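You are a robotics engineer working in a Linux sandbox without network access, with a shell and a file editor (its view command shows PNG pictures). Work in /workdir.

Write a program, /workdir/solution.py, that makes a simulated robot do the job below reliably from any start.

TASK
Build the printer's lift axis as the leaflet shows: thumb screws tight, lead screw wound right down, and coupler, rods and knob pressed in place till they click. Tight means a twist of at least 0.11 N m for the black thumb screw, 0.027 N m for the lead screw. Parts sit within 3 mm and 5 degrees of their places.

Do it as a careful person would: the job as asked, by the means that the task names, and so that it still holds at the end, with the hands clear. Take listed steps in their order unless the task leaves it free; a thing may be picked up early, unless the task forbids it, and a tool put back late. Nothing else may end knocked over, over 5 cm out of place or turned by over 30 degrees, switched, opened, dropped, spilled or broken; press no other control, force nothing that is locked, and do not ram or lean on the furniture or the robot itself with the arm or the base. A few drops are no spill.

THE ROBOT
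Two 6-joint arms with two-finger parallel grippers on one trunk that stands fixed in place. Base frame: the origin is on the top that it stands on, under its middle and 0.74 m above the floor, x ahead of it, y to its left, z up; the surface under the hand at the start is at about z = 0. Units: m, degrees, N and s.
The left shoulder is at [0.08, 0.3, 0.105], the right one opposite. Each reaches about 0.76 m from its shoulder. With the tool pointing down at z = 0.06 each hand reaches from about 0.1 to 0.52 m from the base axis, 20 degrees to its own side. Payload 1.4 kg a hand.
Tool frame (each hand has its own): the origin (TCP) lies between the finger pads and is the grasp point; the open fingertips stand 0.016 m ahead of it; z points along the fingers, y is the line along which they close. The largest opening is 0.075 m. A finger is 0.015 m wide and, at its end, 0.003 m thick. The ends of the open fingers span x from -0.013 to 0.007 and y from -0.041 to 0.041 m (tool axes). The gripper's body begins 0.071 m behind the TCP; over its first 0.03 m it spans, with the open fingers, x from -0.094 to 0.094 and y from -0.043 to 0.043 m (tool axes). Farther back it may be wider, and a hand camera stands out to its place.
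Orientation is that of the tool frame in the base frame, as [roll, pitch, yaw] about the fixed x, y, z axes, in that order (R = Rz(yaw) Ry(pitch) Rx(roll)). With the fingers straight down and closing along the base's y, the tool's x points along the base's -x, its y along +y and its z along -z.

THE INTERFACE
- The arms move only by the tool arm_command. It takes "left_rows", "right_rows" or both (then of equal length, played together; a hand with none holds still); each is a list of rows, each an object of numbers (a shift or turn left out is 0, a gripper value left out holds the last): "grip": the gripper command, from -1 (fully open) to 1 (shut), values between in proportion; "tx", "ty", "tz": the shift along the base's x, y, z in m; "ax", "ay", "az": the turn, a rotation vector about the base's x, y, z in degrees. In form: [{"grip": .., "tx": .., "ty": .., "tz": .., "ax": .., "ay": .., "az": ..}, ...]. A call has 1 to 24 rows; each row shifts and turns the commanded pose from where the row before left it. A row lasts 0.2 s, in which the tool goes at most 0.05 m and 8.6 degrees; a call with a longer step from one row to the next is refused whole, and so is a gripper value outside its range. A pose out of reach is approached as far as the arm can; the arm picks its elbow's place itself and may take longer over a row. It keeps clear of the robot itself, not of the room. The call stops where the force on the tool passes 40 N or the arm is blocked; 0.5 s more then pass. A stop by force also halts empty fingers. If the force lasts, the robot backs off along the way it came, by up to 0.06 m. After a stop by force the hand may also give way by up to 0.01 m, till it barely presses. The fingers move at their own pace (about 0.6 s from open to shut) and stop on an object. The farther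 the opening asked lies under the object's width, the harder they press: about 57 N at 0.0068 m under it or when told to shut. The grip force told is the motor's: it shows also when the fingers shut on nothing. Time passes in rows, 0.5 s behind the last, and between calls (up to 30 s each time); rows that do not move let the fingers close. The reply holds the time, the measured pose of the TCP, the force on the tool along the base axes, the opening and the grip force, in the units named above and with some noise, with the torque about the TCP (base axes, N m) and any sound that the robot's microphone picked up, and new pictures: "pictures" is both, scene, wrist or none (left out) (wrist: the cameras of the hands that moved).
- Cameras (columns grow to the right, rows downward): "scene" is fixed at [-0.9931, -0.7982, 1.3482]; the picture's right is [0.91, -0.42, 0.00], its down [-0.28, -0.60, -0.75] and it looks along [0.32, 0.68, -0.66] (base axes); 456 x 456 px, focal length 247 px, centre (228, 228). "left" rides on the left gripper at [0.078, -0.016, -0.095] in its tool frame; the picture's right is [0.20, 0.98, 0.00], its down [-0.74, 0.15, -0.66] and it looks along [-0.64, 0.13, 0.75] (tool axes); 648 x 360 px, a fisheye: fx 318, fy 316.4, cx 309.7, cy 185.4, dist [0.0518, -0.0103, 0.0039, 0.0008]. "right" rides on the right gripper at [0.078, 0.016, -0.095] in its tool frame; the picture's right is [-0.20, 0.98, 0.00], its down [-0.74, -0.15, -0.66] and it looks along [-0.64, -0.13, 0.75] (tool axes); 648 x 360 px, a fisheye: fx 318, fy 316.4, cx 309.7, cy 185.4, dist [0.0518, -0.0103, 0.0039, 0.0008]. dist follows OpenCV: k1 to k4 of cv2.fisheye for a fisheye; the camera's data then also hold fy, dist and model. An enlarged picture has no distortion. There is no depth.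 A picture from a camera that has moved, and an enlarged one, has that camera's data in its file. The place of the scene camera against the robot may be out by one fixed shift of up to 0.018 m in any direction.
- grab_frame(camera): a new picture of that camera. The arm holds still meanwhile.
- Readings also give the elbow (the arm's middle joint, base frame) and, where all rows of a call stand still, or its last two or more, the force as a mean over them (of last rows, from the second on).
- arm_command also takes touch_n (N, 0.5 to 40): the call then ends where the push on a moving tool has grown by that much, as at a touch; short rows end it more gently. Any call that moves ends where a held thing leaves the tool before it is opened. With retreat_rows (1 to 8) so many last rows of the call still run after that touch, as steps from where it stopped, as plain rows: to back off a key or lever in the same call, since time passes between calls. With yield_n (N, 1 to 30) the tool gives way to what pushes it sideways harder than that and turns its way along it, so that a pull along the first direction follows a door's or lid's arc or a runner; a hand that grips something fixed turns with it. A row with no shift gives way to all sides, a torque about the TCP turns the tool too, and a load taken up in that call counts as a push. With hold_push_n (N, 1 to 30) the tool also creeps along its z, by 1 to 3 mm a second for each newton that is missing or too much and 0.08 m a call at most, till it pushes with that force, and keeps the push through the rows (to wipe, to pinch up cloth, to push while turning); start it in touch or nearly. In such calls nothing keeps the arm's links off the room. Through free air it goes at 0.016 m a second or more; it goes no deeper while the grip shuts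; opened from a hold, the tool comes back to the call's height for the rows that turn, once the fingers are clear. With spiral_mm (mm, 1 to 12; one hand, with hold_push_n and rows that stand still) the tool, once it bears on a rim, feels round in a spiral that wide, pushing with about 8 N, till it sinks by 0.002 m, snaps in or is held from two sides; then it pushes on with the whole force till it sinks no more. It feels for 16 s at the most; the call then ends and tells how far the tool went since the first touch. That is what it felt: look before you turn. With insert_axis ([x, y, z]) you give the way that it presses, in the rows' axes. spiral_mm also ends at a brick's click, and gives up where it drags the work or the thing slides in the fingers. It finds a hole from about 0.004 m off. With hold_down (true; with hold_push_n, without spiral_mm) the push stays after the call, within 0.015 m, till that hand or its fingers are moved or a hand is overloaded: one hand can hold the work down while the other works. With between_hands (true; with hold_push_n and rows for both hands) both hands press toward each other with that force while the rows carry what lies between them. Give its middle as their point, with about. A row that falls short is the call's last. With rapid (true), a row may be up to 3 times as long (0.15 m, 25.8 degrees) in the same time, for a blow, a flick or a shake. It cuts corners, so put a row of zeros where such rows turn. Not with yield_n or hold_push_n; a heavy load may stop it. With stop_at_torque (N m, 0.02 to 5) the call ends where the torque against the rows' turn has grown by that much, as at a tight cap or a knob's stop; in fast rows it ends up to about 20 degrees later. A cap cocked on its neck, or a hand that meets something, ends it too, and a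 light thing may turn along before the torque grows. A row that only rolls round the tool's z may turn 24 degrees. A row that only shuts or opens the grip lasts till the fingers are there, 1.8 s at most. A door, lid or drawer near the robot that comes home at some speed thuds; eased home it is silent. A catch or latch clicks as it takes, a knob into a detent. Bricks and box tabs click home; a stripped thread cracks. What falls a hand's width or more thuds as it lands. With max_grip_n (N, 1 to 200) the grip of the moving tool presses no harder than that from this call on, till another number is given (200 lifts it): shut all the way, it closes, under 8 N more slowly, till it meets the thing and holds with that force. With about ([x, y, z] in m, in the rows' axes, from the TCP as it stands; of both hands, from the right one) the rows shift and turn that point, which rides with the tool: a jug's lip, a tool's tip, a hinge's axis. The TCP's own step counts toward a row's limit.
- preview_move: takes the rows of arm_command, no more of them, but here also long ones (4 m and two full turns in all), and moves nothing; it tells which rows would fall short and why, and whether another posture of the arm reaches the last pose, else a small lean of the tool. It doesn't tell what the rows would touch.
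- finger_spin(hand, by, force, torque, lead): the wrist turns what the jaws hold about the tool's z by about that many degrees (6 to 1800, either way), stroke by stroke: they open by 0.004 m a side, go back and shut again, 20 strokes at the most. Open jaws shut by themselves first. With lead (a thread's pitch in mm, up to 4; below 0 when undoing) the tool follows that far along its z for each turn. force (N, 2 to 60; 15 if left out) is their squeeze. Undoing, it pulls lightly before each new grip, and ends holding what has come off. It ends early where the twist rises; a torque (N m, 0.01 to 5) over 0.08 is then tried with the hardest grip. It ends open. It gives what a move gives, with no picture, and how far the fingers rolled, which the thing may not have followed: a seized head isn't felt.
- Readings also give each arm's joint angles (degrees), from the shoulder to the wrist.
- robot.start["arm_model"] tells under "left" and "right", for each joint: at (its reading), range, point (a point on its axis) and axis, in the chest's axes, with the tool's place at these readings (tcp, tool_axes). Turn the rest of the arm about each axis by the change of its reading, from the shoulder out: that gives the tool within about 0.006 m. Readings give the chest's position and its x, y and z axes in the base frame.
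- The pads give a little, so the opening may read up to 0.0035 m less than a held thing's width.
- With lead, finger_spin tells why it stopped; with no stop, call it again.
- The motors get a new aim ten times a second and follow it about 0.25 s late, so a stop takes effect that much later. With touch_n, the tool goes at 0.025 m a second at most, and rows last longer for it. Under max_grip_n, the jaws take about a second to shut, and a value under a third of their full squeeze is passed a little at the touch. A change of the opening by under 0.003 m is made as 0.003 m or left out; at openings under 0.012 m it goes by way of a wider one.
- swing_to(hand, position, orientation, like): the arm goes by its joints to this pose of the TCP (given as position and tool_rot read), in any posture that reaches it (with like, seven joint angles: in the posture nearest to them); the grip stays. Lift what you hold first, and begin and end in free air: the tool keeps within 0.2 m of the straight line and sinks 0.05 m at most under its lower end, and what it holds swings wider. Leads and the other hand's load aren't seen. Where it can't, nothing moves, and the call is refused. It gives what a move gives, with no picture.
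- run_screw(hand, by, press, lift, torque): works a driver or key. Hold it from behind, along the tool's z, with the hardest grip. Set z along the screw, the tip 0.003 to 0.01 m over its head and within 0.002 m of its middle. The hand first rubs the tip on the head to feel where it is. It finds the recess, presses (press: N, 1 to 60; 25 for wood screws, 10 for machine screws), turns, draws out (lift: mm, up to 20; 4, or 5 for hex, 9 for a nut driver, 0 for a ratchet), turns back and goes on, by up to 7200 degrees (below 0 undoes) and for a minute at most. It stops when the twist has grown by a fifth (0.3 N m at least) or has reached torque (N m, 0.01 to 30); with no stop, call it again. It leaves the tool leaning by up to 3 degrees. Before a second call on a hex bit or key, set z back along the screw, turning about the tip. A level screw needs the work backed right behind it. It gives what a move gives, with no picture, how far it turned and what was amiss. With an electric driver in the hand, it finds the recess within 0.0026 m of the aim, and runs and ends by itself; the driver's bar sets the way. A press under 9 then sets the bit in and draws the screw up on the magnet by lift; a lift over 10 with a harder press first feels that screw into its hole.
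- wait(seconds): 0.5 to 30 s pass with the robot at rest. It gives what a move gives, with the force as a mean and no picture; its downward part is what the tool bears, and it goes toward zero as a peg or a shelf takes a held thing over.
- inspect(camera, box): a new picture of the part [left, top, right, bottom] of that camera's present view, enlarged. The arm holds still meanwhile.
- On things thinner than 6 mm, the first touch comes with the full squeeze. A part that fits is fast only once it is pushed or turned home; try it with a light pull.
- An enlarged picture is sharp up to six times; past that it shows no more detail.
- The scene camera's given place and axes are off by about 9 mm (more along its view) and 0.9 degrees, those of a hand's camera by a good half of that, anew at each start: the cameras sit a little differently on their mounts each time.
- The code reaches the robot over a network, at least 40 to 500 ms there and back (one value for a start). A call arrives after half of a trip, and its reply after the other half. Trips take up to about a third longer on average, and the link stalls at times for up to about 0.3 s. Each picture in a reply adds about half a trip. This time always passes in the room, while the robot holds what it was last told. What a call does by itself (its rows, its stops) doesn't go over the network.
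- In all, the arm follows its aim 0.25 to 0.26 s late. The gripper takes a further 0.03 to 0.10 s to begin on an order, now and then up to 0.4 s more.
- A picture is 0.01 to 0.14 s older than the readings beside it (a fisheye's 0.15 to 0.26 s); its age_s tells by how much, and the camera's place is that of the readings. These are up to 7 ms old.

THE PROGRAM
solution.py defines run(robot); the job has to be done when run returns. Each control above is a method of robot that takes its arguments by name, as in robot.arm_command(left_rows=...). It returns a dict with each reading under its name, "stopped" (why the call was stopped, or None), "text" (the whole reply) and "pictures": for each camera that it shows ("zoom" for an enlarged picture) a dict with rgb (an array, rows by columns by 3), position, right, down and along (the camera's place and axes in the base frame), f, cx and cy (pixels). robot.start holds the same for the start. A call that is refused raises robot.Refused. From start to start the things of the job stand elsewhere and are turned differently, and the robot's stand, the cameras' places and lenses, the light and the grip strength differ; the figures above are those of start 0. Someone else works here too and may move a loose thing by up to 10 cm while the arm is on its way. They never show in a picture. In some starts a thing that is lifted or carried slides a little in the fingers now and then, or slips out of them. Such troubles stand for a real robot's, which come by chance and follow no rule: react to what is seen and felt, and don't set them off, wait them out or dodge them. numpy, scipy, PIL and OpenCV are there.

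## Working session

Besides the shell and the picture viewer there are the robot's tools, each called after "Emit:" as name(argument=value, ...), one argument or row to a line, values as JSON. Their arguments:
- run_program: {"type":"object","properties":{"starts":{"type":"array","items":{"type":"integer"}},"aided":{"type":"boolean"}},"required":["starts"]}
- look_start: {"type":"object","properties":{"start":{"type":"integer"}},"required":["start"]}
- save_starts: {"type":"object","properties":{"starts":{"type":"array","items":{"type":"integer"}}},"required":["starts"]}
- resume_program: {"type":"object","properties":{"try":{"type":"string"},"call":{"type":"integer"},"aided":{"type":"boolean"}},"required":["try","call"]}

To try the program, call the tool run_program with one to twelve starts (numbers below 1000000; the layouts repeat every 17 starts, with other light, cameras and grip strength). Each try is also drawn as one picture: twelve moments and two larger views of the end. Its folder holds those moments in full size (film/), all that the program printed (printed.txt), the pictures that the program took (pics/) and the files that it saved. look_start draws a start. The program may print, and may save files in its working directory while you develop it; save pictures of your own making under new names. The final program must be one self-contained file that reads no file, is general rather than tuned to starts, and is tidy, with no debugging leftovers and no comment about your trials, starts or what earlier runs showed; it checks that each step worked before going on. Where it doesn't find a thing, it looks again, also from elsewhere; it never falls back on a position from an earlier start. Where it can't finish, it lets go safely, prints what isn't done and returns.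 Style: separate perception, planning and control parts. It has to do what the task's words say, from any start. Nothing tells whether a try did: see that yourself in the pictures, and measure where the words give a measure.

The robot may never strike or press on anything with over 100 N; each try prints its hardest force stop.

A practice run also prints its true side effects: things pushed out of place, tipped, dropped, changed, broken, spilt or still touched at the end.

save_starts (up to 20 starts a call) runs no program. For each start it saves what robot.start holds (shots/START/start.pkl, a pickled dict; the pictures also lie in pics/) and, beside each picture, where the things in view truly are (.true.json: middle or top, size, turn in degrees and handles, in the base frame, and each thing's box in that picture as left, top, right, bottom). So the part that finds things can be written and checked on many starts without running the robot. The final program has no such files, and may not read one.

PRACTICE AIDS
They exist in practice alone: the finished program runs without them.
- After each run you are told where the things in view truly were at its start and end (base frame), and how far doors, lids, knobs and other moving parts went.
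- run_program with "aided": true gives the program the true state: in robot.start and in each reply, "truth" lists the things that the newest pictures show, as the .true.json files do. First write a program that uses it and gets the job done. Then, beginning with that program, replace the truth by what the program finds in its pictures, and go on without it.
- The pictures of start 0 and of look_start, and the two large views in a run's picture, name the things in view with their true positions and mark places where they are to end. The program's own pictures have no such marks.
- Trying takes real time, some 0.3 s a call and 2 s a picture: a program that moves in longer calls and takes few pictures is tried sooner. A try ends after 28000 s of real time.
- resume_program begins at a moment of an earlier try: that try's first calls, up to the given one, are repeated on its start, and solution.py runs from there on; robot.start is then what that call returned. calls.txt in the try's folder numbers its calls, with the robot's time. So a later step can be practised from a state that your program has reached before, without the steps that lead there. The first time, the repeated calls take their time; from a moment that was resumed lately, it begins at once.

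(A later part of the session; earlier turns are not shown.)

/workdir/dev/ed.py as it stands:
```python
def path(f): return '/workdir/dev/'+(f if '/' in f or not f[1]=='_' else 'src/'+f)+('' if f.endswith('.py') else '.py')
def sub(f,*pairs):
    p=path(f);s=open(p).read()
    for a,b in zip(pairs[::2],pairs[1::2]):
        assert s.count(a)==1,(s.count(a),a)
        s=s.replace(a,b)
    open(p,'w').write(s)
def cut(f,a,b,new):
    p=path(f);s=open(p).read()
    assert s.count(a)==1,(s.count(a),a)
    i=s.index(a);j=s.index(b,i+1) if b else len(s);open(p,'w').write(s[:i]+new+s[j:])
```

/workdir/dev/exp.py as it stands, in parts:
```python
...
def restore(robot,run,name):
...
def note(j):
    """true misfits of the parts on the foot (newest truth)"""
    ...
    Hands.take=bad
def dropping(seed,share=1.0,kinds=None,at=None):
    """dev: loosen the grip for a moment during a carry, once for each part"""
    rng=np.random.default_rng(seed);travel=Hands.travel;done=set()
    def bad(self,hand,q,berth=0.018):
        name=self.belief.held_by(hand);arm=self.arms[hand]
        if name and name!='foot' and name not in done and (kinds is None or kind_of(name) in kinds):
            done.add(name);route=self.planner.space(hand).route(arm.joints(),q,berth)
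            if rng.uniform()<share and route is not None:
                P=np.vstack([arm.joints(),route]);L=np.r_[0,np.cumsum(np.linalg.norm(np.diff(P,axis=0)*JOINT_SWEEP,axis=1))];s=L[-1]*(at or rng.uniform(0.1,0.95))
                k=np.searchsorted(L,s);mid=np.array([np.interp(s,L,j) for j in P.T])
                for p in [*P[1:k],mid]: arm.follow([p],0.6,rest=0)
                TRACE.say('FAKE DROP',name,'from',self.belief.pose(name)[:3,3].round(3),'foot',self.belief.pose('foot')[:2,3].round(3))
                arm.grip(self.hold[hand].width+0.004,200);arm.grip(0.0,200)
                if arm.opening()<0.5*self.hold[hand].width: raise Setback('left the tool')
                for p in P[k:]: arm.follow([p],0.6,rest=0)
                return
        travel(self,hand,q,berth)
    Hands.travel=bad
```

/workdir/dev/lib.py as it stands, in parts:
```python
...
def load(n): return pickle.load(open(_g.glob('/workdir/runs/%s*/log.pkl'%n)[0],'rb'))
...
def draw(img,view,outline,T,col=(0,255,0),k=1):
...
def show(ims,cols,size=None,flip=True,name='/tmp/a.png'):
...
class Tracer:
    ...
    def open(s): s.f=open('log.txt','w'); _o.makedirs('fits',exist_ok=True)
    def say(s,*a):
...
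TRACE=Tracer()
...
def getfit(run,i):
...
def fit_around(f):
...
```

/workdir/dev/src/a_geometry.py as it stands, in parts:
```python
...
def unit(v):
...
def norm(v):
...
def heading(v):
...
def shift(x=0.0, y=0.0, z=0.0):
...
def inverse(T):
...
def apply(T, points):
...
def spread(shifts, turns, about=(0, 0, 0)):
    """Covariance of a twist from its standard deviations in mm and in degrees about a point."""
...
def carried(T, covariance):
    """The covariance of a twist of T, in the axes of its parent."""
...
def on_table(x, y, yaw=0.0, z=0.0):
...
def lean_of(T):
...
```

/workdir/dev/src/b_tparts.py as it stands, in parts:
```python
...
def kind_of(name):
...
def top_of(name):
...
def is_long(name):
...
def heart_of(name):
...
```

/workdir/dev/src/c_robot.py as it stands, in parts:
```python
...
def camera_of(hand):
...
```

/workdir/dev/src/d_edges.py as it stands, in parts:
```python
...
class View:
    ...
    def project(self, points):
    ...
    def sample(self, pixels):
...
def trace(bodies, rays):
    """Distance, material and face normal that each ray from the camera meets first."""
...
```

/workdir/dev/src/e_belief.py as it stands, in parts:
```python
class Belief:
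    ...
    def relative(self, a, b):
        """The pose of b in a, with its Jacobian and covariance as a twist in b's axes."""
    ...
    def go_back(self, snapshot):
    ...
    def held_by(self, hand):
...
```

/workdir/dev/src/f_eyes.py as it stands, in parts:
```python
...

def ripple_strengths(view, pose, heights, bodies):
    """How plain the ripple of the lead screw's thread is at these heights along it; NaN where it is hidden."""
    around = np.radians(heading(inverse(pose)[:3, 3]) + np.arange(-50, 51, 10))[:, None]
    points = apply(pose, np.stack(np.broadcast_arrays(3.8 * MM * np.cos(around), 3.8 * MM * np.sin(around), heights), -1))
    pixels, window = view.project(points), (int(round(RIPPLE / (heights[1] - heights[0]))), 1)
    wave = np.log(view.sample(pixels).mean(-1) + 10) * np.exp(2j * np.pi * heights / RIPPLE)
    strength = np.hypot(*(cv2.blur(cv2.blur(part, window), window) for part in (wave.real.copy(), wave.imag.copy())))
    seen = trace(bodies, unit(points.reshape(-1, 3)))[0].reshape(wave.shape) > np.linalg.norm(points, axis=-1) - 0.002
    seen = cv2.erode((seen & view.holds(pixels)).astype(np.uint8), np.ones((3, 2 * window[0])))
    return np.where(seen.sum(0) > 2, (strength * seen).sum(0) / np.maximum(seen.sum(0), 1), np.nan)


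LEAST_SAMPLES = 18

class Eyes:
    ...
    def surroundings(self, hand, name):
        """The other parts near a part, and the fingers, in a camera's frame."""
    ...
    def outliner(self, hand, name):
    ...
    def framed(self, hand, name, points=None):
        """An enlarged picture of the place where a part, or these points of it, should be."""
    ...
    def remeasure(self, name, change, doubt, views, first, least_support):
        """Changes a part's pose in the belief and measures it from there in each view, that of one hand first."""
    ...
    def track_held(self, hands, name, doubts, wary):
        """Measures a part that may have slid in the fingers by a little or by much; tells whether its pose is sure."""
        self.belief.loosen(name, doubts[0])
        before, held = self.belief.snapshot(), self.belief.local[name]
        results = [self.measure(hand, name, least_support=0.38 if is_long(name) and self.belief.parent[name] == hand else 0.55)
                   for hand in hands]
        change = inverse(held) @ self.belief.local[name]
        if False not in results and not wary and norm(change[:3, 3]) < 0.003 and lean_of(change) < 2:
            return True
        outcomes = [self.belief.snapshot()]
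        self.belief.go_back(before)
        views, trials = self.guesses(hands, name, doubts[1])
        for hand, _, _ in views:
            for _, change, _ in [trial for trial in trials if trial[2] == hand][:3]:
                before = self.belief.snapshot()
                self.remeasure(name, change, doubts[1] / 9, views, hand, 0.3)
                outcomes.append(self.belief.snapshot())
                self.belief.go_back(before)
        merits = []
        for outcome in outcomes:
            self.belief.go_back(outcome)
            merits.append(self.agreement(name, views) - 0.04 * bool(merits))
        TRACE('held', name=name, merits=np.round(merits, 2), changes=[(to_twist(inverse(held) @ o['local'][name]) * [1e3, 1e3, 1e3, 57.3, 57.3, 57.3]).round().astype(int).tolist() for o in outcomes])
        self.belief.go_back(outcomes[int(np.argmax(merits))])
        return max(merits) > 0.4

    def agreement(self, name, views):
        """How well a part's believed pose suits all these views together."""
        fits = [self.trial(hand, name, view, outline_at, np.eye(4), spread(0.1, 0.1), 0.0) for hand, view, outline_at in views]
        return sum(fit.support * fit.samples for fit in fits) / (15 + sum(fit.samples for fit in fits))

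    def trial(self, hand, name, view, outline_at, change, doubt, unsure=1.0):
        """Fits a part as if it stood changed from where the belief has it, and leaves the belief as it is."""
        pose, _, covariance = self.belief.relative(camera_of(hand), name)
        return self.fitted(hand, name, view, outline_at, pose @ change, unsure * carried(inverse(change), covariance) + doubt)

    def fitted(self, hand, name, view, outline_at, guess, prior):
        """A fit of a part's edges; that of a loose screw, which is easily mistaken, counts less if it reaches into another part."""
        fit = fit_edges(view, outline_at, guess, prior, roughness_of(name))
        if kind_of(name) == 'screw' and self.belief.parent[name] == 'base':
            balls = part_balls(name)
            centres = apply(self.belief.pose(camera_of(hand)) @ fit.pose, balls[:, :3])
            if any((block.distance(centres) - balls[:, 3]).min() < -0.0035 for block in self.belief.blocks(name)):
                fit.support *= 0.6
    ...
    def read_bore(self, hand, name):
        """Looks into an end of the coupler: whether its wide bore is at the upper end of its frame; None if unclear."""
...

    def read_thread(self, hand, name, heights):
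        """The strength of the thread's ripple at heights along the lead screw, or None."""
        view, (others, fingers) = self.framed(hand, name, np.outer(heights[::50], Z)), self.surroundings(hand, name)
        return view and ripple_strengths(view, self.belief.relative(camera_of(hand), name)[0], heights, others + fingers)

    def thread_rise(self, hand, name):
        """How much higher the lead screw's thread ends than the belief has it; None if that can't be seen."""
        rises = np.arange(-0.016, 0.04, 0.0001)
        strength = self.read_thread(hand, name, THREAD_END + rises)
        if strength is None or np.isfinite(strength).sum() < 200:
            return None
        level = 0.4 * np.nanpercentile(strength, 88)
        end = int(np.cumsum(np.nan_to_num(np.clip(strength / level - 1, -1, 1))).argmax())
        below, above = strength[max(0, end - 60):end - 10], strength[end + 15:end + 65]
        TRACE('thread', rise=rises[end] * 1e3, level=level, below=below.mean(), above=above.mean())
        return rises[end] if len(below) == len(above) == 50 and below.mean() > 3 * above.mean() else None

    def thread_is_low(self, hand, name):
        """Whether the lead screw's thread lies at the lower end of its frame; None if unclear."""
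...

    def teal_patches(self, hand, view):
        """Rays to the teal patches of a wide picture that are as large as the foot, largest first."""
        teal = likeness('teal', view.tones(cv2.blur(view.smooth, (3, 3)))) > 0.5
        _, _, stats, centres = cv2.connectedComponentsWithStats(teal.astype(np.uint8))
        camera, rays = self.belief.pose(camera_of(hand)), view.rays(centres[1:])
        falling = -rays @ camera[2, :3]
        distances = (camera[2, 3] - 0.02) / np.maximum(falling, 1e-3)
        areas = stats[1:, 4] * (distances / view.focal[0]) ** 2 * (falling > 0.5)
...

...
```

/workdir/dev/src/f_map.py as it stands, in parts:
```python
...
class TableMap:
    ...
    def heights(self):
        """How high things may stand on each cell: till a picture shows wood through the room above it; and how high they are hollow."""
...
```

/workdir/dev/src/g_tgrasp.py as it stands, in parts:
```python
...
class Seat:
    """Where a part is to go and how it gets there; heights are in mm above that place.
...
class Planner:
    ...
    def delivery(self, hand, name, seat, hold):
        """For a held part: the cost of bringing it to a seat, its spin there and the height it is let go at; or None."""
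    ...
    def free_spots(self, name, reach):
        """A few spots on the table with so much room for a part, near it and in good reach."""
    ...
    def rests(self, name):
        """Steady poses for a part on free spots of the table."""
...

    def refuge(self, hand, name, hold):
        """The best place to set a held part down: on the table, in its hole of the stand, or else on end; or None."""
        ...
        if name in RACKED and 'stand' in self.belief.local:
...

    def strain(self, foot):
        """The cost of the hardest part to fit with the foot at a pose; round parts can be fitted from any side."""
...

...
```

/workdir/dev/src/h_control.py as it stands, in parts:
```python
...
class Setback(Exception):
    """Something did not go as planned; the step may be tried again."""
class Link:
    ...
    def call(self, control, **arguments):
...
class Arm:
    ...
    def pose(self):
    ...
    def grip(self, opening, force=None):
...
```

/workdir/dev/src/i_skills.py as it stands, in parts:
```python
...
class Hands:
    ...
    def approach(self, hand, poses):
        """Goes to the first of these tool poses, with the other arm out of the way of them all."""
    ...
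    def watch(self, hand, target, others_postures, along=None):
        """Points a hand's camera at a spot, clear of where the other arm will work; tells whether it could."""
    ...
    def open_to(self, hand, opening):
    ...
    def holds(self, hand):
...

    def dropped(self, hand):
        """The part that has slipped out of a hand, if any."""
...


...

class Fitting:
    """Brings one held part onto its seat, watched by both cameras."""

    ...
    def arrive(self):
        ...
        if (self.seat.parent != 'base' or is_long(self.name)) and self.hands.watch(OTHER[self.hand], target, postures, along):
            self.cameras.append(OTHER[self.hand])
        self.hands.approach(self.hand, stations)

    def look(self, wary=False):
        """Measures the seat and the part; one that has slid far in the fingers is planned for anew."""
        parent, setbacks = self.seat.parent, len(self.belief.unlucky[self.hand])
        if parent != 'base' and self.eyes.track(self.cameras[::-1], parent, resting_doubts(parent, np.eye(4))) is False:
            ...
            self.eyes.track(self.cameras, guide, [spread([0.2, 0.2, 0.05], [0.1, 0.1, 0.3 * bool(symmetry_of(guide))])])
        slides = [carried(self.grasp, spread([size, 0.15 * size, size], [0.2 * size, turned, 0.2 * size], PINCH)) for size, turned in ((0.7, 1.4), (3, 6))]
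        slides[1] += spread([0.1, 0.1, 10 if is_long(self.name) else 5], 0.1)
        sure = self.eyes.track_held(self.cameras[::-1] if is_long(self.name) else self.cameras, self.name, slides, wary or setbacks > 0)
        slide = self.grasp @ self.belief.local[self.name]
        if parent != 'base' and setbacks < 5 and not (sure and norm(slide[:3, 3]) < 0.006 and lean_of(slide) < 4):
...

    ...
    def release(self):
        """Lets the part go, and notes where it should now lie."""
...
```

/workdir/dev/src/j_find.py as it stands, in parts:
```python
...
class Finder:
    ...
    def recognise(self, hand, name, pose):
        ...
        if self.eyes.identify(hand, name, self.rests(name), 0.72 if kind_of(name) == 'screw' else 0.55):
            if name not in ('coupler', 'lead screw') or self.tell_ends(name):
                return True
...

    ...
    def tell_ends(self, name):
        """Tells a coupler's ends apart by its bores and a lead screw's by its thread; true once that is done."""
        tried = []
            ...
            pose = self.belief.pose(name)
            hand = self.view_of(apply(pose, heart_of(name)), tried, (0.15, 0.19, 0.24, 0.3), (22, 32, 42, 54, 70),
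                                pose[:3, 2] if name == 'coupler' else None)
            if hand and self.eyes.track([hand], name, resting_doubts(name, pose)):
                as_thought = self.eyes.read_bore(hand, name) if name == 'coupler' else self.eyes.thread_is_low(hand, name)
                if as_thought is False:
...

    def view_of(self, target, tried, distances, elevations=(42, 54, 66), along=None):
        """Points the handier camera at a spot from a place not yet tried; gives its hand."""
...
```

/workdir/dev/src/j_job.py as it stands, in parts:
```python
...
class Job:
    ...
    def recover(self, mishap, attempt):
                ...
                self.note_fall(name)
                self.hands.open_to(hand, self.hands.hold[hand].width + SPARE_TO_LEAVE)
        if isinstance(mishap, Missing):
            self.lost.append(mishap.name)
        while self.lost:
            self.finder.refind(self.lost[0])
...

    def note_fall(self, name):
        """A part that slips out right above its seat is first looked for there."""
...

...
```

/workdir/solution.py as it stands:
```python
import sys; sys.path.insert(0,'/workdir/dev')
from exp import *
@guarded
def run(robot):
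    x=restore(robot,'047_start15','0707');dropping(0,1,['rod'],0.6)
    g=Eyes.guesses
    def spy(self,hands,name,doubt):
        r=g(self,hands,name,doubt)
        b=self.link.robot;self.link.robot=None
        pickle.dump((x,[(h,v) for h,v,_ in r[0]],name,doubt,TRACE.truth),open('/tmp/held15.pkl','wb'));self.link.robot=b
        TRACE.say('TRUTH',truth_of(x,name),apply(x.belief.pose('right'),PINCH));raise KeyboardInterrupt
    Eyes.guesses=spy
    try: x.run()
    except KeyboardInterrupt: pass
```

View /tmp/a.png

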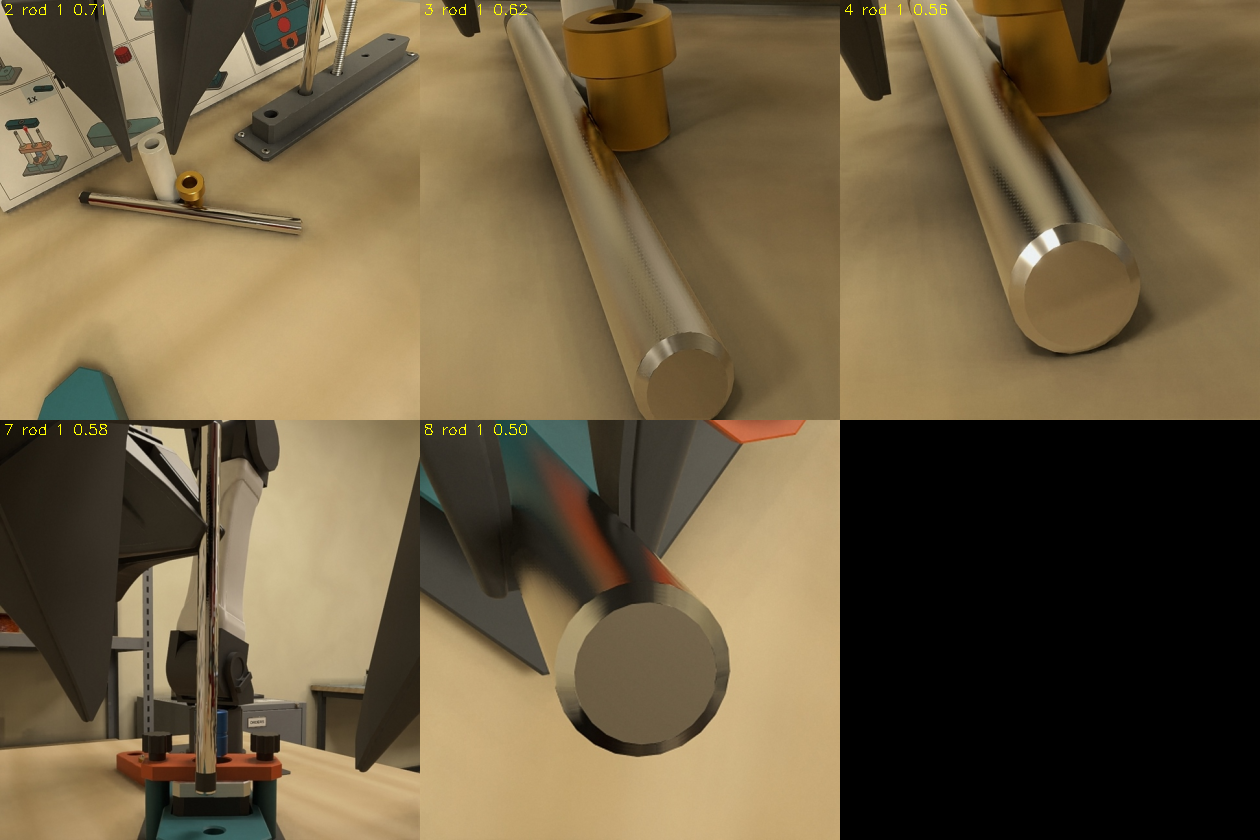

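```bash
cd /workdir/dev; cat > e1.py <<'EOF'
from ed import *
cut('f_eyes','def ripple_strengths','LEAST_SAMPLES = 18','''def shaft_light(view, pose, heights, bodies):
    """The brightness of a rod or the lead screw in stripes (rows) at these heights along it, and where it can be seen."""
    around = np.radians(heading(inverse(pose)[:3, 3]) + np.arange(-50, 51, 10))[:, None]
    points = apply(pose, np.stack(np.broadcast_arrays(3.8 * MM * np.cos(around), 3.8 * MM * np.sin(around), heights), -1))
    pixels = view.project(points)
    seen = trace(bodies, unit(points.reshape(-1, 3)))[0].reshape(points.shape[:2]) > np.linalg.norm(points, axis=-1) - 0.002
    return np.log(view.sample(pixels).mean(-1) + 10), seen & view.holds(pixels)


def ripple_strengths(heights, light, seen):
    """How plain the ripple of the lead screw's thread is at these heights along it; NaN where it is hidden."""
    window = (int(round(RIPPLE / (heights[1] - heights[0]))), 1)
    wave = light * np.exp(2j * np.pi * heights / RIPPLE)
    strength = np.hypot(*(cv2.blur(cv2.blur(part, window), window) for part in (wave.real.copy(), wave.imag.copy())))
    seen = cv2.erode(seen.astype(np.uint8), np.ones((3, 2 * window[0])))
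    return np.where(seen.sum(0) > 2, (strength * seen).sum(0) / np.maximum(seen.sum(0), 1), np.nan)


''')
cut('f_eyes','    def read_thread(','    def thread_rise','''    def read_shaft(self, hand, name, heights):
        """The light on a long part at heights along it and where it can be seen, or None."""
        view, (others, fingers) = self.framed(hand, name, np.outer(heights[::50], Z)), self.surroundings(hand, name)
        return view and shaft_light(view, self.belief.relative(camera_of(hand), name)[0], heights, others + fingers)

    def read_thread(self, hand, name, heights):
        shaft = self.read_shaft(hand, name, heights)
        return shaft and ripple_strengths(heights, *shaft)

    def band_is_high(self, hand, name):
        """Whether a rod's dark band lies at the upper end of its frame; None if unclear."""
        shaft = self.read_shaft(hand, name, np.arange(0, top_of(name)[2], 0.0002))
        if shaft is None:
            return None
        light = np.where(shaft[1].mean(0) > 0.7, np.percentile(shaft[0], 85, axis=0), np.nan)
        stretches = np.lib.stride_tricks.sliding_window_view(light, 20).max(1) - np.nanmedian(np.r_[light, 4.0])
        low, high = stretches[:60].min(), stretches[-60:].min()
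        TRACE('band', low=low, high=high)
        return bool(high < low) if np.fmin(low, high) < -0.6 and not abs(low - high) < 0.4 else None

''')
sub('f_eyes',"return bool(high < low) if","return bool(high == np.fmin(low, high)) if",
'''    def teal_patches(''','''    def ends_as_thought(self, hand, name):
        return {'coupler': self.read_bore, 'rod': self.band_is_high, 'lead screw': self.thread_is_low}[kind_of(name)](hand, name)

    def teal_patches(''')
sub('j_find',"if name not in ('coupler', 'lead screw') or self.tell_ends(name):","if not (name == 'coupler' or is_long(name)) or self.tell_ends(name):",
'''"""Tells a coupler's ends apart by its bores and a lead screw's by its thread; true once that is done."""''',
'''"""Tells a part's ends apart by its bores, band or thread; true once that is done."""''',
'''            hand = self.view_of(apply(pose, heart_of(name)), tried, (0.15, 0.19, 0.24, 0.3), (22, 32, 42, 54, 70),
                                pose[:3, 2] if name == 'coupler' else None)
''','''            views = ((0.22, 0.27, 0.33), (42, 54, 66)) if is_long(name) else ((0.15, 0.19, 0.24, 0.3), (22, 32, 42, 54, 70), pose[:3, 2])
            hand = self.view_of(apply(pose, heart_of(name)), tried, *views)
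''',
"as_thought = self.eyes.read_bore(hand, name) if name == 'coupler' else self.eyes.thread_is_low(hand, name)","as_thought = self.eyes.ends_as_thought(hand, name)")
sub('./exp',"def dropping(seed,share=1.0,kinds=None,at=None):","def dropping(seed,share=1.0,kinds=None,at=None,weak=0.5):",
"                arm.grip(self.hold[hand].width+0.004,200);arm.grip(0.0,200)\n",
"""                if is_long(name) and rng.uniform()<weak: arm.grip(0.0,1);self.link.call('wait',seconds=1.0)
                else: arm.grip(self.hold[hand].width+0.004,200)
                arm.grip(0.0,200)
""")
EOF
python3 e1.py; sed -i "s/dropping(0,1,\['rod'\],0.6)/dropping(0,1,['rod'],0.6,1)/" ../solution.py; cat > t1.py <<'EOF'
from exp import *
TRACE.f=sys.stdout;TRACE.say=print
for run,i in (('050',2),('050',7),('050',0),('048',8),('048',9)):
    f=getfit(run,i);o,fi=fit_around(f)
    class E(Eyes):
        def __init__(s): pass
        def read_shaft(s,h,n,H): return shaft_light(f['view'],f['pose'],H,o+fi)
    print(run,i,E().band_is_high('left','rod 1'))
EOF
python3 t1.py
```

```text
band low=-1.0625293 high=0.02396679
050 2 False
band low=-1.3203509 high=0.059350014
050 7 False
band low=nan high=-1.1646674
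050 0 True
band low=0.107503414 high=nan
048 8 None
band low=-0.51248074 high=-1.7787395
048 9 True
```

Emit:
resume_program(
  try="047_start15",
  call=707,
  aided=true,
)

```text
start 15: the program ran to its end; ended at 1379 s after 36 calls; force stops 3, the hardest at 47 N; side effects: la rod0 is still touched; picture: runs/051_start15/film.png
truly, at the start (base frame, m): axis foot middle [0.187, -0.082, 0.023], turned -114.0 degrees; lift motor middle [0.314, -0.128, 0.03], turned -39.0 degrees; motor strap middle [0.267, 0.126, 0.004], turned -77.0 degrees; brass bushing middle [0.397, -0.039, 0.012], turned -85.0 degrees; stop sleeve middle [0.388, 0.001, 0.03], turned -69.0 degrees; brass bushing middle [0.369, 0.148, 0.012], turned -170.0 degrees; lift carriage middle [0.158, -0.254, 0.01], turned -89.0 degrees; top block middle [0.292, 0.062, 0.009], turned 1.0 degrees; black thumb screw middle [0.333, -0.243, 0.009], turned 134.0 degrees; guide rod middle [0.412, -0.136, 0.09], turned 90.0 degrees; black thumb screw middle [0.383, -0.342, 0.009], turned 155.0 degrees; guide rod middle [0.412, -0.178, 0.09], turned 90.0 degrees; shaft coupler middle [0.244, 0.206, 0.01], turned -128.0 degrees; lead screw middle [0.412, -0.22, 0.073], turned 90.0 degrees; jog knob middle [0.395, 0.239, 0.009], turned -93.0 degrees; filament drive wheel middle [0.38, 0.372, 0.009], turned 90.0 degrees
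truly, at the end (base frame, m): axis foot middle [0.188, -0.08, 0.023], turned -117.0 degrees; lift motor middle [0.188, -0.08, 0.038], turned -27.0 degrees; motor strap middle [0.188, -0.08, 0.05], turned -118.0 degrees; stop sleeve middle [0.08, 0.098, 0.03], turned -170.0 degrees; brass bushing middle [0.397, -0.039, 0.012], turned -85.0 degrees; stop sleeve middle [0.388, 0.001, 0.03], turned -69.0 degrees; brass bushing middle [0.369, 0.148, 0.012], turned -170.0 degrees; lift carriage middle [0.158, -0.254, 0.01], turned -89.0 degrees; top block middle [0.292, 0.062, 0.009], turned 1.0 degrees; black thumb screw middle [0.16, -0.066, 0.053], turned -159.0 degrees; guide rod middle [0.413, -0.132, 0.095], turned 128.0 degrees; black thumb screw middle [0.215, -0.094, 0.053], turned -54.0 degrees; guide rod middle [0.412, -0.178, 0.09], turned 90.0 degrees; shaft coupler middle [0.188, -0.08, 0.069], turned 126.0 degrees; lead screw middle [0.412, -0.22, 0.073], turned 90.0 degrees; jog knob middle [0.395, 0.239, 0.009], turned -93.0 degrees
```

```bash
cd /workdir/dev; cut -c1-250 ../runs/051_start15/log.txt | tail -16
```

```text
[707 1325] STEP fit the rod 1 cpu 1 rss 123 
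[707 1325] move name=rod 1 hand=right cost=1.6706 tilt=20.0 pinch=[0.    0.    0.108] relay=False
[711 1331] fit#0 right rod 1 sup 0.95 n 135 surprise 2.2  [ 0.9 -1.4  0.9  0.3 -0.1 -0.1]
[713 1333] fit#1 right rod 1 sup 0.95 n 139 surprise 1.3  [ 0.6  0.3  0.2 -0.  -0.7 -0. ]
[717 1338] gripped name=rod 1 w=0.009 miss=[ 0.3  0.1 -1. ]
[721 1345]   reply arm_command {} stopped in row 7 (right hand): the force on the tool passed its limit at 40 N (the readings are from after the stop); the commanded pose is now the measured one []
[721 1348] MISHAP Setback the right arm stopped: stopped in row 7 (right hand): the force on the tool passed its limit at 40 N (the readings are from after the stop); the commanded pose is now the measured one ['fit', 'put', 'arrive', 'approach', 'ba
[726 1353]   reply arm_command {} stopped in row 7 (right hand): the force on the tool passed its limit at 46 N (the readings are from after the stop); the commanded pose is now the measured one []
[726 1356] MISHAP Setback the right arm stopped: stopped in row 7 (right hand): the force on the tool passed its limit at 46 N (the readings are from after the stop); the commanded pose is now the measured one ['fit', 'put', 'arrive', 'approach', 'ba
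[731 1361]   reply arm_command {} stopped in row 7 (right hand): the force on the tool passed its limit at 47 N (the readings are from after the stop); the commanded pose is now the measured one []
[731 1363] MISHAP Setback the right arm stopped: stopped in row 7 (right hand): the force on the tool passed its limit at 47 N (the readings are from after the stop); the commanded pose is now the measured one ['fit', 'put', 'arrive', 'approach', 'ba
[739 1376] fit#2 left stand sup 0.67 n 423 surprise 1.8  [ 1.7  0.2  0.2 -0.1 -0.1 -0.1]
[740 1376] fit#3 left rod 1 sup 0.94 n 65 surprise 2.7  [-10.   -0.1   0.2  -0.    4.7  -0. ]
[741 1376] fit#4 right rod 1 sup 0.68 n 77 surprise 1.0  [ 0.2  0.6 -0.   0.2 -0.  -0. ]
[743 1376] TRUTH ([0.413, -0.132, 0.095], 128.0, 3, 'est', [0.4229, -0.1312, 0.1307], 74.7, 1.6) [ 0.4226 -0.1317  0.1526]
```

```bash
cd /workdir/dev; cp /tmp/held15.pkl held_a.pkl; cat > t1.py <<'EOF'
from exp import *
import time
x,views,name,doubt,truth=pickle.load(open(sys.argv[1],'rb'));e=x.eyes;b=x.belief
views=[(h,v,e.outliner(h,name)) for h,v in views]
show([draw(v.rgb.copy(),v,o(b.relative(camera_of(h),name)[0]),b.relative(camera_of(h),name)[0]) for h,v,o in views],2,600)
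t=time.time()
for dz in np.arange(-66,13,6):
    F=[e.trial(h,name,v,o,shift(z=dz*MM),spread([0.3,0.3,2],[0.2,1,0.1],(0,0,0.108+-dz*MM)),0.0) for h,v,o in views]
    print(dz,[(h,round(f.support,2),f.samples,round((f.support-0.4)*f.samples)) for (h,_,_),f in zip(views,F)])
print(time.time()-t)
EOF
python3 t1.py held_a.pkl
```

```text
-66 [('left', 0.39, 83, -1), ('right', 0.71, 110, 34)]
-60 [('left', 0.48, 71, 6), ('right', 0.72, 99, 32)]
-54 [('left', 0.47, 69, 5), ('right', 0.74, 97, 33)]
-48 [('left', 0.46, 67, 4), ('right', 0.71, 96, 30)]
-42 [('left', 0.46, 68, 4), ('right', 0.75, 95, 33)]
-36 [('left', 0.47, 69, 5), ('right', 0.92, 93, 49)]
-30 [('left', 0.46, 67, 4), ('right', 0.81, 94, 38)]
-24 [('left', 0.38, 68, -1), ('right', 0.79, 93, 36)]
-18 [('left', 0.46, 75, 5), ('right', 0.75, 90, 32)]
-12 [('left', 0.44, 72, 3), ('right', 0.67, 86, 23)]
-6 [('left', 0.5, 68, 7), ('right', 0.74, 84, 28)]
0 [('left', 0.41, 64, 0), ('right', 0.72, 76, 25)]
6 [('left', 0.47, 59, 4), ('right', 0.7, 73, 22)]
12 [('left', 0.46, 59, 3), ('right', 0.67, 82, 22)]
0.639815092086792
```

View /tmp/a.png

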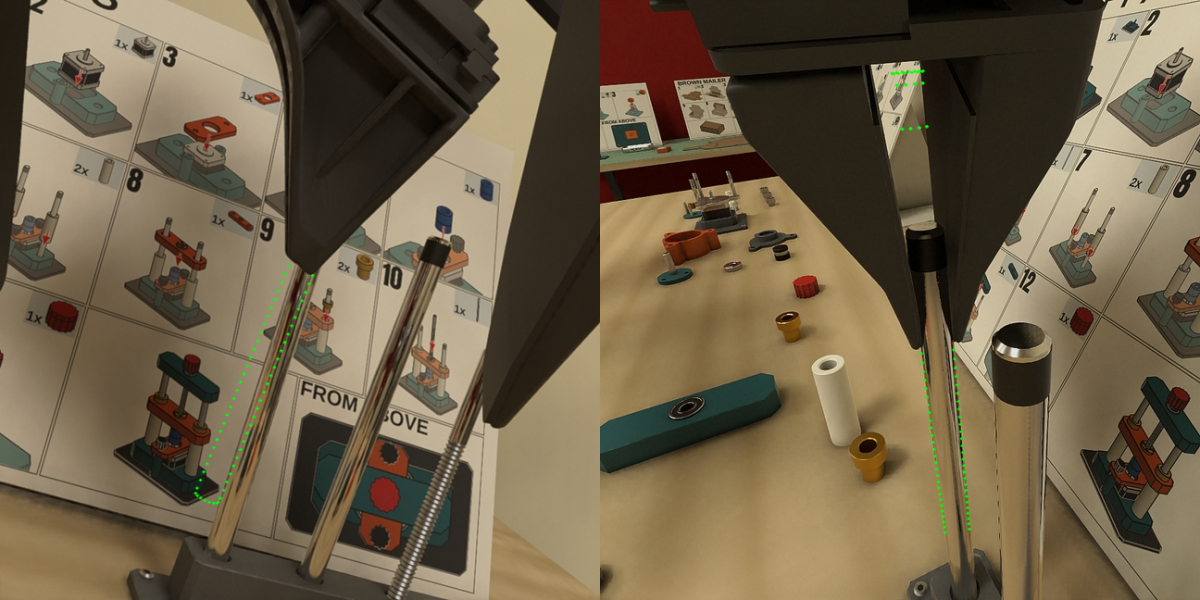

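```bash
cd /workdir/dev; cat > e1.py <<'EOF'
from ed import *
sub('f_eyes','''        if False not in results and not wary and norm(change[:3, 3]) < 0.003 and lean_of(change) < 2:
            return True
''','''        if False not in results and not wary and norm(change[:3, 3]) < 0.003 and lean_of(change) < 2 and not self.slippage(name):
            return True
''','''        self.belief.go_back(outcomes[int(np.argmax(merits))])
        return max(merits) > 0.4
''','''        self.belief.go_back(outcomes[int(np.argmax(merits))])
        slipped = self.slippage(name)
        if slipped:
            return all(self.remeasure(name, shift(z=-slipped), doubts[1] / 9, [(hand, None, None) for hand in hands], hands[0], 0.4))
        return max(merits) > 0.4

    def slippage(self, name):
        """How much lower than the belief has it a long part hangs in the fingers; 0 if that is little."""
        hand = self.belief.parent[name]
        view = is_long(name) and self.framed(hand, name)
        if not view:
            return 0.0
        outline_at, pinch = self.outliner(hand, name), apply(inverse(self.belief.local[name]), PINCH)
        drops = np.arange(-0.012, top_of(name)[2] - pinch[2] + 0.003, 0.003)
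        fits = [self.trial(hand, name, view, outline_at, shift(z=-drop), spread([0.3, 0.3, 1.5], [0.2, 1, 0.1], pinch + drop * Z), 0.0)
                for drop in drops]
        found = np.array([(fit.support - 0.4) * fit.samples for fit in fits])
        TRACE('slippage', name=name, found=found.round().astype(int).tolist())
        return drops[found.argmax()] * (found.max() > found[np.abs(drops) < 0.004].max(initial=-99) + 5)
''')
sub('i_skills','''        slides = [carried(self.grasp, spread([size, 0.15 * size, size], [0.2 * size, turned, 0.2 * size], PINCH)) for size, turned in ((0.7, 1.4), (3, 6))]
        slides[1] += spread([0.1, 0.1, 10 if is_long(self.name) else 5], 0.1)
        sure = self.eyes.track_held(self.cameras[::-1] if is_long(self.name) else self.cameras, self.name, slides, wary or setbacks > 0)
''','''        cameras = self.cameras[::-1] if is_long(self.name) else self.cameras
        sure = self.eyes.track_held(cameras, self.name, sliding_doubts(self.grasp), wary or setbacks > 0)
''','''class Fitting:
''','''def sliding_doubts(grasp):
    """By how much a part in this grasp may have slid and swung between the pads: a little, and much."""
    return [carried(grasp, spread([size, 0.15 * size, size], [0.2 * size, turned, 0.2 * size], PINCH)) + spread([0.01, 0.01, down], 0.01)
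            for size, turned, down in ((0.7, 1.4, 0.01), (3, 6, 5))]


class Fitting:
''','''            self.cameras.append(OTHER[self.hand])
        self.hands.approach(self.hand, stations)

    def look''','''            self.cameras.append(OTHER[self.hand])
        if len(self.belief.unlucky[self.hand]) < 5 and self.eyes.slippage(self.name) > 0.008:
            raise Setback(f'the {self.name} has slid down in the fingers')
        self.hands.approach(self.hand, stations)

    def look''',
'''    def dropped(self, hand):''','''    def review(self, hand, name):
        """Measures how a held part hangs in the fingers, with the other hand's camera too if that can be done."""
        pose, tool = self.belief.pose(name), self.arms[hand].pose()
        cameras = [OTHER[hand]] * self.watch(OTHER[hand], apply(pose, 0.02 * Z), (), tool[:3, 1]) + [hand]
        self.eyes.track_held(cameras, name, sliding_doubts(inverse(self.belief.local[name])), True)

    def dropped(self, hand):''')
cut('g_tgrasp','    def refuge(','    def strain','''    def holes_for(self, name):
        """A part's hole in the stand, as a list of seats."""
        if name not in RACKED or 'stand' not in self.belief.local:
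            return []
        return [Seat(RACKED[name], [(top_of('stand')[2] - RACKED[name][2, 3]) / MM], fall=5, parent='stand')]

    def hole_under(self, name):
        """The seat in whose hole a held part already stands, or None."""
        for seat in (SEATS[name], *self.holes_for(name)):
            T = inverse(seat.pose) @ self.belief.relative(seat.parent, name)[0]
            depth = seat.top - T[2, 3]
            if depth > 0.003 and norm(T[:2, 3]) < 0.001 + 0.25 * depth and lean_of(T) < 8:
                return seat
        return None

    def refuge(self, hand, name, hold):
        """The best place to set a held part down: on the table, in its hole of the stand, or else on end; or None."""
        seats = [Seat(pose, parent='base', fall=16) for pose in self.rests(name)] + self.holes_for(name)
        on_end = [Seat(on_table(*spot, 0), parent='base') for spot in self.free_spots(name, 0.03) if is_long(name)]
        ways = [(self.delivery(hand, name, seat, hold), seat) for seat in seats + on_end]
        options = [(way[0] + 6 * (seat in on_end), seat) for way, seat in ways if way]
        return min(options, key=lambda option: option[0], default=(0, None))[1]

''')
sub('j_job','''                self.hands.open_to(hand, self.hands.hold[hand].width + SPARE_TO_LEAVE)
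        if isinstance''','''                self.hands.open_to(hand, self.hands.hold[hand].width + SPARE_TO_LEAVE)
        for hand in HANDS:
            self.free_long_part(hand)
        if isinstance''',
'''    def note_fall(''','''    def free_long_part(self, hand):
        """A long part may slide far without leaving the fingers; if it has slid into a hole, it is let go there."""
        name = self.belief.held_by(hand)
        if name and is_long(name):
            self.hands.review(hand, name)
            seat = self.planner.hole_under(name)
            TRACE('review', name=name, pinch=apply(inverse(self.belief.local[name]), PINCH), tilt=180 - lean_of(self.belief.local[name]), at=self.belief.pose(name)[:3, 3], hole=seat and seat.parent)
            if seat:
                Fitting(self.hands, hand, name, seat, in_place=True).release()

    def note_fall(''')
EOF
python3 e1.py; cat > ../solution.py <<'EOF'
import sys; sys.path.insert(0,'/workdir/dev')
from exp import *
@guarded
def run(robot):
    x=restore(robot,'047_start15','0707');dropping(0,1,['rod','lead screw'],0.6,1)
    x.run();TRACE.say('END',note(x))
EOF
cat hl.py
```

```text
import sys,re,glob,ast
for r in sys.argv[1:]:
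  for f in sorted(glob.glob('/workdir/runs/%s*/log.txt'%r)):
    if '_start' in r and not f.split('/')[-2]==r: continue
    print('==',f.split('/')[-2]);n=0
    for l in open(f):
        t=l.split(']')[0]+']'
        m=re.search(r'held name=(.*) merits=\[(.*?)\] changes=(.*)',l)
        if m:
            me=[float(v) for v in m.group(2).split()];ch=ast.literal_eval(m.group(3));i=max(range(len(me)),key=lambda i:me[i])
            print(t,' held',m.group(1),me[0],'->',me[i],ch[i])
        elif 'FAKE' in l: print(t,l.split('SLIDE')[1].strip())
        elif 'MISHAP' in l: print(t,'!!',l.split('MISHAP')[1].split("['")[0].strip()[:150], (l.split("['")[1][-45:].strip() if "['" in l else ''))
        elif 'enter name' in l and 'attempt=0' not in l and ('attempt=1 push=0' in l or 'attempt=5 push=0' in l): print(t,l.split('enter')[1].strip()[:60])
        elif 'heard' in l and 'snap' not in l: print(t,l.strip()[-80:])
        elif 'END' in l or 'CRASH' in l: print(l.strip()[:150])
```

Emit:
resume_program(
  try="047_start15",
  call=707,
  aided=true,
)

```text
start 15: the program ran to its end; ended at 1838 s after 294 calls; force stops 0; side effects: none; picture: runs/052_start15/film.png
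truly, at the start (base frame, m): axis foot middle [0.187, -0.082, 0.023], turned -114.0 degrees; lift motor middle [0.314, -0.128, 0.03], turned -39.0 degrees; motor strap middle [0.267, 0.126, 0.004], turned -77.0 degrees; brass bushing middle [0.397, -0.039, 0.012], turned -85.0 degrees; stop sleeve middle [0.388, 0.001, 0.03], turned -69.0 degrees; brass bushing middle [0.369, 0.148, 0.012], turned -170.0 degrees; lift carriage middle [0.158, -0.254, 0.01], turned -89.0 degrees; top block middle [0.292, 0.062, 0.009], turned 1.0 degrees; black thumb screw middle [0.333, -0.243, 0.009], turned 134.0 degrees; guide rod middle [0.412, -0.136, 0.09], turned 90.0 degrees; black thumb screw middle [0.383, -0.342, 0.009], turned 155.0 degrees; guide rod middle [0.412, -0.178, 0.09], turned 90.0 degrees; shaft coupler middle [0.244, 0.206, 0.01], turned -128.0 degrees; lead screw middle [0.412, -0.22, 0.073], turned 90.0 degrees; jog knob middle [0.395, 0.239, 0.009], turned -93.0 degrees; filament drive wheel middle [0.38, 0.372, 0.009], turned 90.0 degrees
truly, at the end (base frame, m): axis foot middle [0.188, -0.08, 0.023], turned -117.0 degrees; stop sleeve middle [0.168, -0.117, 0.058], turned -124.0 degrees; lift carriage middle [0.158, -0.254, 0.01], turned -89.0 degrees; top block middle [0.292, 0.062, 0.009], turned 1.0 degrees; lead screw middle [0.412, -0.22, 0.073], turned 90.0 degrees; jog knob middle [0.395, 0.239, 0.009], turned -93.0 degrees; ring gear middle [0.264, 0.476, 0.015], turned -82.0 degrees; output carrier middle [0.247, 0.385, 0.018], turned -105.0 degrees; output bearing middle [0.317, 0.372, 0.004], turned 90.0 degrees; gearbox cover middle [0.374, 0.459, 0.007], turned -100.0 degrees; filament drive wheel middle [0.38, 0.372, 0.009], turned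 90.0 degrees; planet carrier middle [0.247, 0.715, 0.014], turned -70.0 degrees; leaflet middle [0.591, 0.6, 0.133], turned -90.0 degrees
Stopped, as the left arm stopped: a pose was out of reach. Not done: fit the carriage, fit the bushing 1, fit the bushing 2, seat the bushings, fit the lead screw, wind the lead screw down, fit the top block, fit the knob
```

```bash
cd /workdir/dev; grep -E "STEP|MISHAP|FAKE|slippage|review|\] move|END|CRASH|band" ../runs/052_start15/log.txt | cut -c1-210 | head -70
```

```text
[707 1325] STEP fit the rod 1 cpu 1 rss 122 
[707 1325] move name=rod 1 hand=right cost=1.6706 tilt=20.0 pinch=[0.    0.    0.108] relay=False
[722 1346] slippage name=rod 1 found=[26, 25, 23, 31, 50, 30, 24, 23, 29, 22, 24, 27, 28, 25, 25, 22, 24, 25, 24, 26, 25, 27, 26, 30, 30, 29]
[723 1349] FAKE DROP rod 1 from [ 0.297 -0.07   0.048] foot [ 0.196 -0.081]
[732 1355] slippage name=rod 1 found=[21, 27, 16, 24, 41, 17, 13, 12, 19, 17, 15, 17, 15, 12, 15, 11, 14, 16, 15, 13, 11, 15, 17, 14, 16, 12]
[750 1384] STEP fit the rod 2 cpu 4 rss 186 foot [0.188, -0.08] -117 | coupler [0, 0, -1]/0 | rod 1 [0, 1, 0]/0
[750 1384] move name=rod 2 hand=right cost=1.7631 tilt=20.0 pinch=[0.    0.    0.108] relay=False
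[765 1408] slippage name=rod 2 found=[22, 12, 19, 53, 50, 45, 24, 25, 28, 27, 22, 19, 24, 24, 19, 18, 16, 12, 13, 15, 17, 15, 14, 14, 14, 11]
[767 1416] FAKE DROP rod 2 from [ 0.292 -0.171  0.161] foot [ 0.196 -0.081]
[778 1428] slippage name=rod 2 found=[3, -11, -6, 22, 20, 12, -4, -4, -3, -2, -4, -6, -3, -3, 0, 1, -5, -3, -8, -4, -7, -3, -7, -6, -8, -8]
[797 1446] slippage name=rod 2 found=[1, -12, -10, 21, 21, 14, -5, -7, -8, -6, -4, -3, 0, 0, -3, -4, -6, -7, -8, -7, -5, -7, -8, -8, -11, -12]
[825 1495] STEP fit the sleeve 1 cpu 10 rss 186 foot [0.188, -0.08] -117 | rod 1 [0, 1, 0]/0 | rod 2 [0, 0, 0]/0
[825 1495] move name=sleeve 1 hand=left cost=3.4004 tilt=32.0 pinch=[0.    0.    0.048] relay=False
[866 1557] STEP fit the sleeve 2 cpu 14 rss 186 foot [0.188, -0.08] -117 | rod 2 [0, 0, 0]/0 | sleeve 1 [0, 0, 0]/0
[866 1557] move name=sleeve 2 hand=left cost=5.3501 tilt=38.0 pinch=[0.    0.    0.054] relay=False
[913 1630] STEP fit the carriage cpu 17 rss 186 foot [0.188, -0.08] -117 | sleeve 1 [0, 0, 0]/0 | sleeve 2 [-1, 0, 0]/0
[913 1630] move name=carriage hand=left cost=5.2572 tilt=32.0 pinch=[0.022 0.    0.01 ] relay=False
[920 1640] MISHAP Setback the left arm stopped: a pose was out of reach ['fit', 'fetch', 'take', 'grasp', 'glide', 'follow']
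[922 1642] move name=carriage hand=right cost=5.5584 tilt=20.0 pinch=[0.04 0.   0.01] relay=False
[927 1657] MISHAP Setback the right arm stopped: a pose was out of reach ['fit', 'fetch', 'take', 'grasp', 'approach', 'bad', 'travel', 'follow']
[929 1659] move name=carriage hand=right cost=6.2115 tilt=20.0 pinch=[0.04 0.   0.01] relay=False
[931 1661] MISHAP Setback the right arm stopped: a pose was out of reach ['fit', 'fetch', 'take', 'grasp', 'approach', 'bad', 'travel', 'follow']
[933 1663] move name=carriage hand=left cost=6.5959 tilt=32.0 pinch=[-0.022  0.     0.01 ] relay=False
[939 1679] MISHAP Setback the left arm stopped: a pose was out of reach ['fit', 'fetch', 'take', 'grasp', 'glide', 'follow']
[941 1681] move name=carriage hand=right cost=6.791 tilt=20.0 pinch=[0.04 0.   0.01] relay=False
[946 1696] MISHAP Setback the right arm stopped: a pose was out of reach ['fit', 'fetch', 'take', 'grasp', 'approach', 'bad', 'travel', 'follow']
[948 1698] move name=carriage hand=right cost=7.6593 tilt=20.0 pinch=[0.04 0.   0.01] relay=False
[950 1700] MISHAP Setback the right arm stopped: a pose was out of reach ['fit', 'fetch', 'take', 'grasp', 'approach', 'bad', 'travel', 'follow']
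[952 1702] move name=carriage hand=right cost=8.5361 tilt=20.0 pinch=[0.04 0.   0.01] relay=False
[954 1704] MISHAP Setback the right arm stopped: a pose was out of reach ['fit', 'fetch', 'take', 'grasp', 'approach', 'bad', 'travel', 'follow']
[956 1706] move name=carriage hand=right cost=5.0361 tilt=0.0 pinch=[0.     0.     0.0092] relay=[0.295, -0.195, 0.0]
[959 1717] MISHAP Setback the right arm stopped: a pose was out of reach ['fit', 'fetch', 'take', 'grasp', 'approach', 'bad', 'travel', 'follow']
[961 1719] move name=carriage hand=right cost=5.8883 tilt=0.0 pinch=[0.     0.     0.0092] relay=[0.295, -0.195, 0.0]
[963 1728] MISHAP Setback the right arm stopped: a pose was out of reach ['fit', 'fetch', 'take', 'grasp', 'approach', 'bad', 'travel', 'follow']
[965 1730] move name=carriage hand=right cost=6.7427 tilt=0.0 pinch=[0.     0.     0.0092] relay=[0.295, -0.195, 0.0]
[967 1740] MISHAP Setback the right arm stopped: a pose was out of reach ['fit', 'fetch', 'take', 'grasp', 'approach', 'bad', 'travel', 'follow']
[969 1741] move name=carriage hand=left cost=6.8339 tilt=20.0 pinch=[-0.04  0.    0.01] relay=[0.325, -0.09, 0.0]
[975 1764] MISHAP Setback the left arm stopped: a pose was out of reach ['fit', 'fetch', 'take', 'grasp', 'glide', 'follow']
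[977 1766] move name=carriage hand=right cost=7.6281 tilt=0.0 pinch=[0.     0.     0.0092] relay=[0.295, -0.195, 0.0]
[982 1788] MISHAP Setback the right arm stopped: a pose was out of reach ['fit', 'fetch', 'take', 'grasp', 'approach', 'bad', 'travel', 'follow']
[984 1790] move name=carriage hand=right cost=8.042 tilt=0.0 pinch=[0.     0.     0.0092] relay=[0.295, -0.195, 0.0]
[986 1800] MISHAP Setback the right arm stopped: a pose was out of reach ['fit', 'fetch', 'take', 'grasp', 'approach', 'bad', 'travel', 'follow']
[988 1802] move name=carriage hand=left cost=8.0772 tilt=20.0 pinch=[-0.04  0.    0.01] relay=[0.325, -0.09, 0.0]
[994 1825] MISHAP Setback the left arm stopped: a pose was out of reach ['fit', 'fetch', 'take', 'grasp', 'glide', 'follow']
[1001 1838] END foot [0.188, -0.08] -117 | sleeve 1 [0, 0, 0]/0 | sleeve 2 [-1, 0, 0]/0
```

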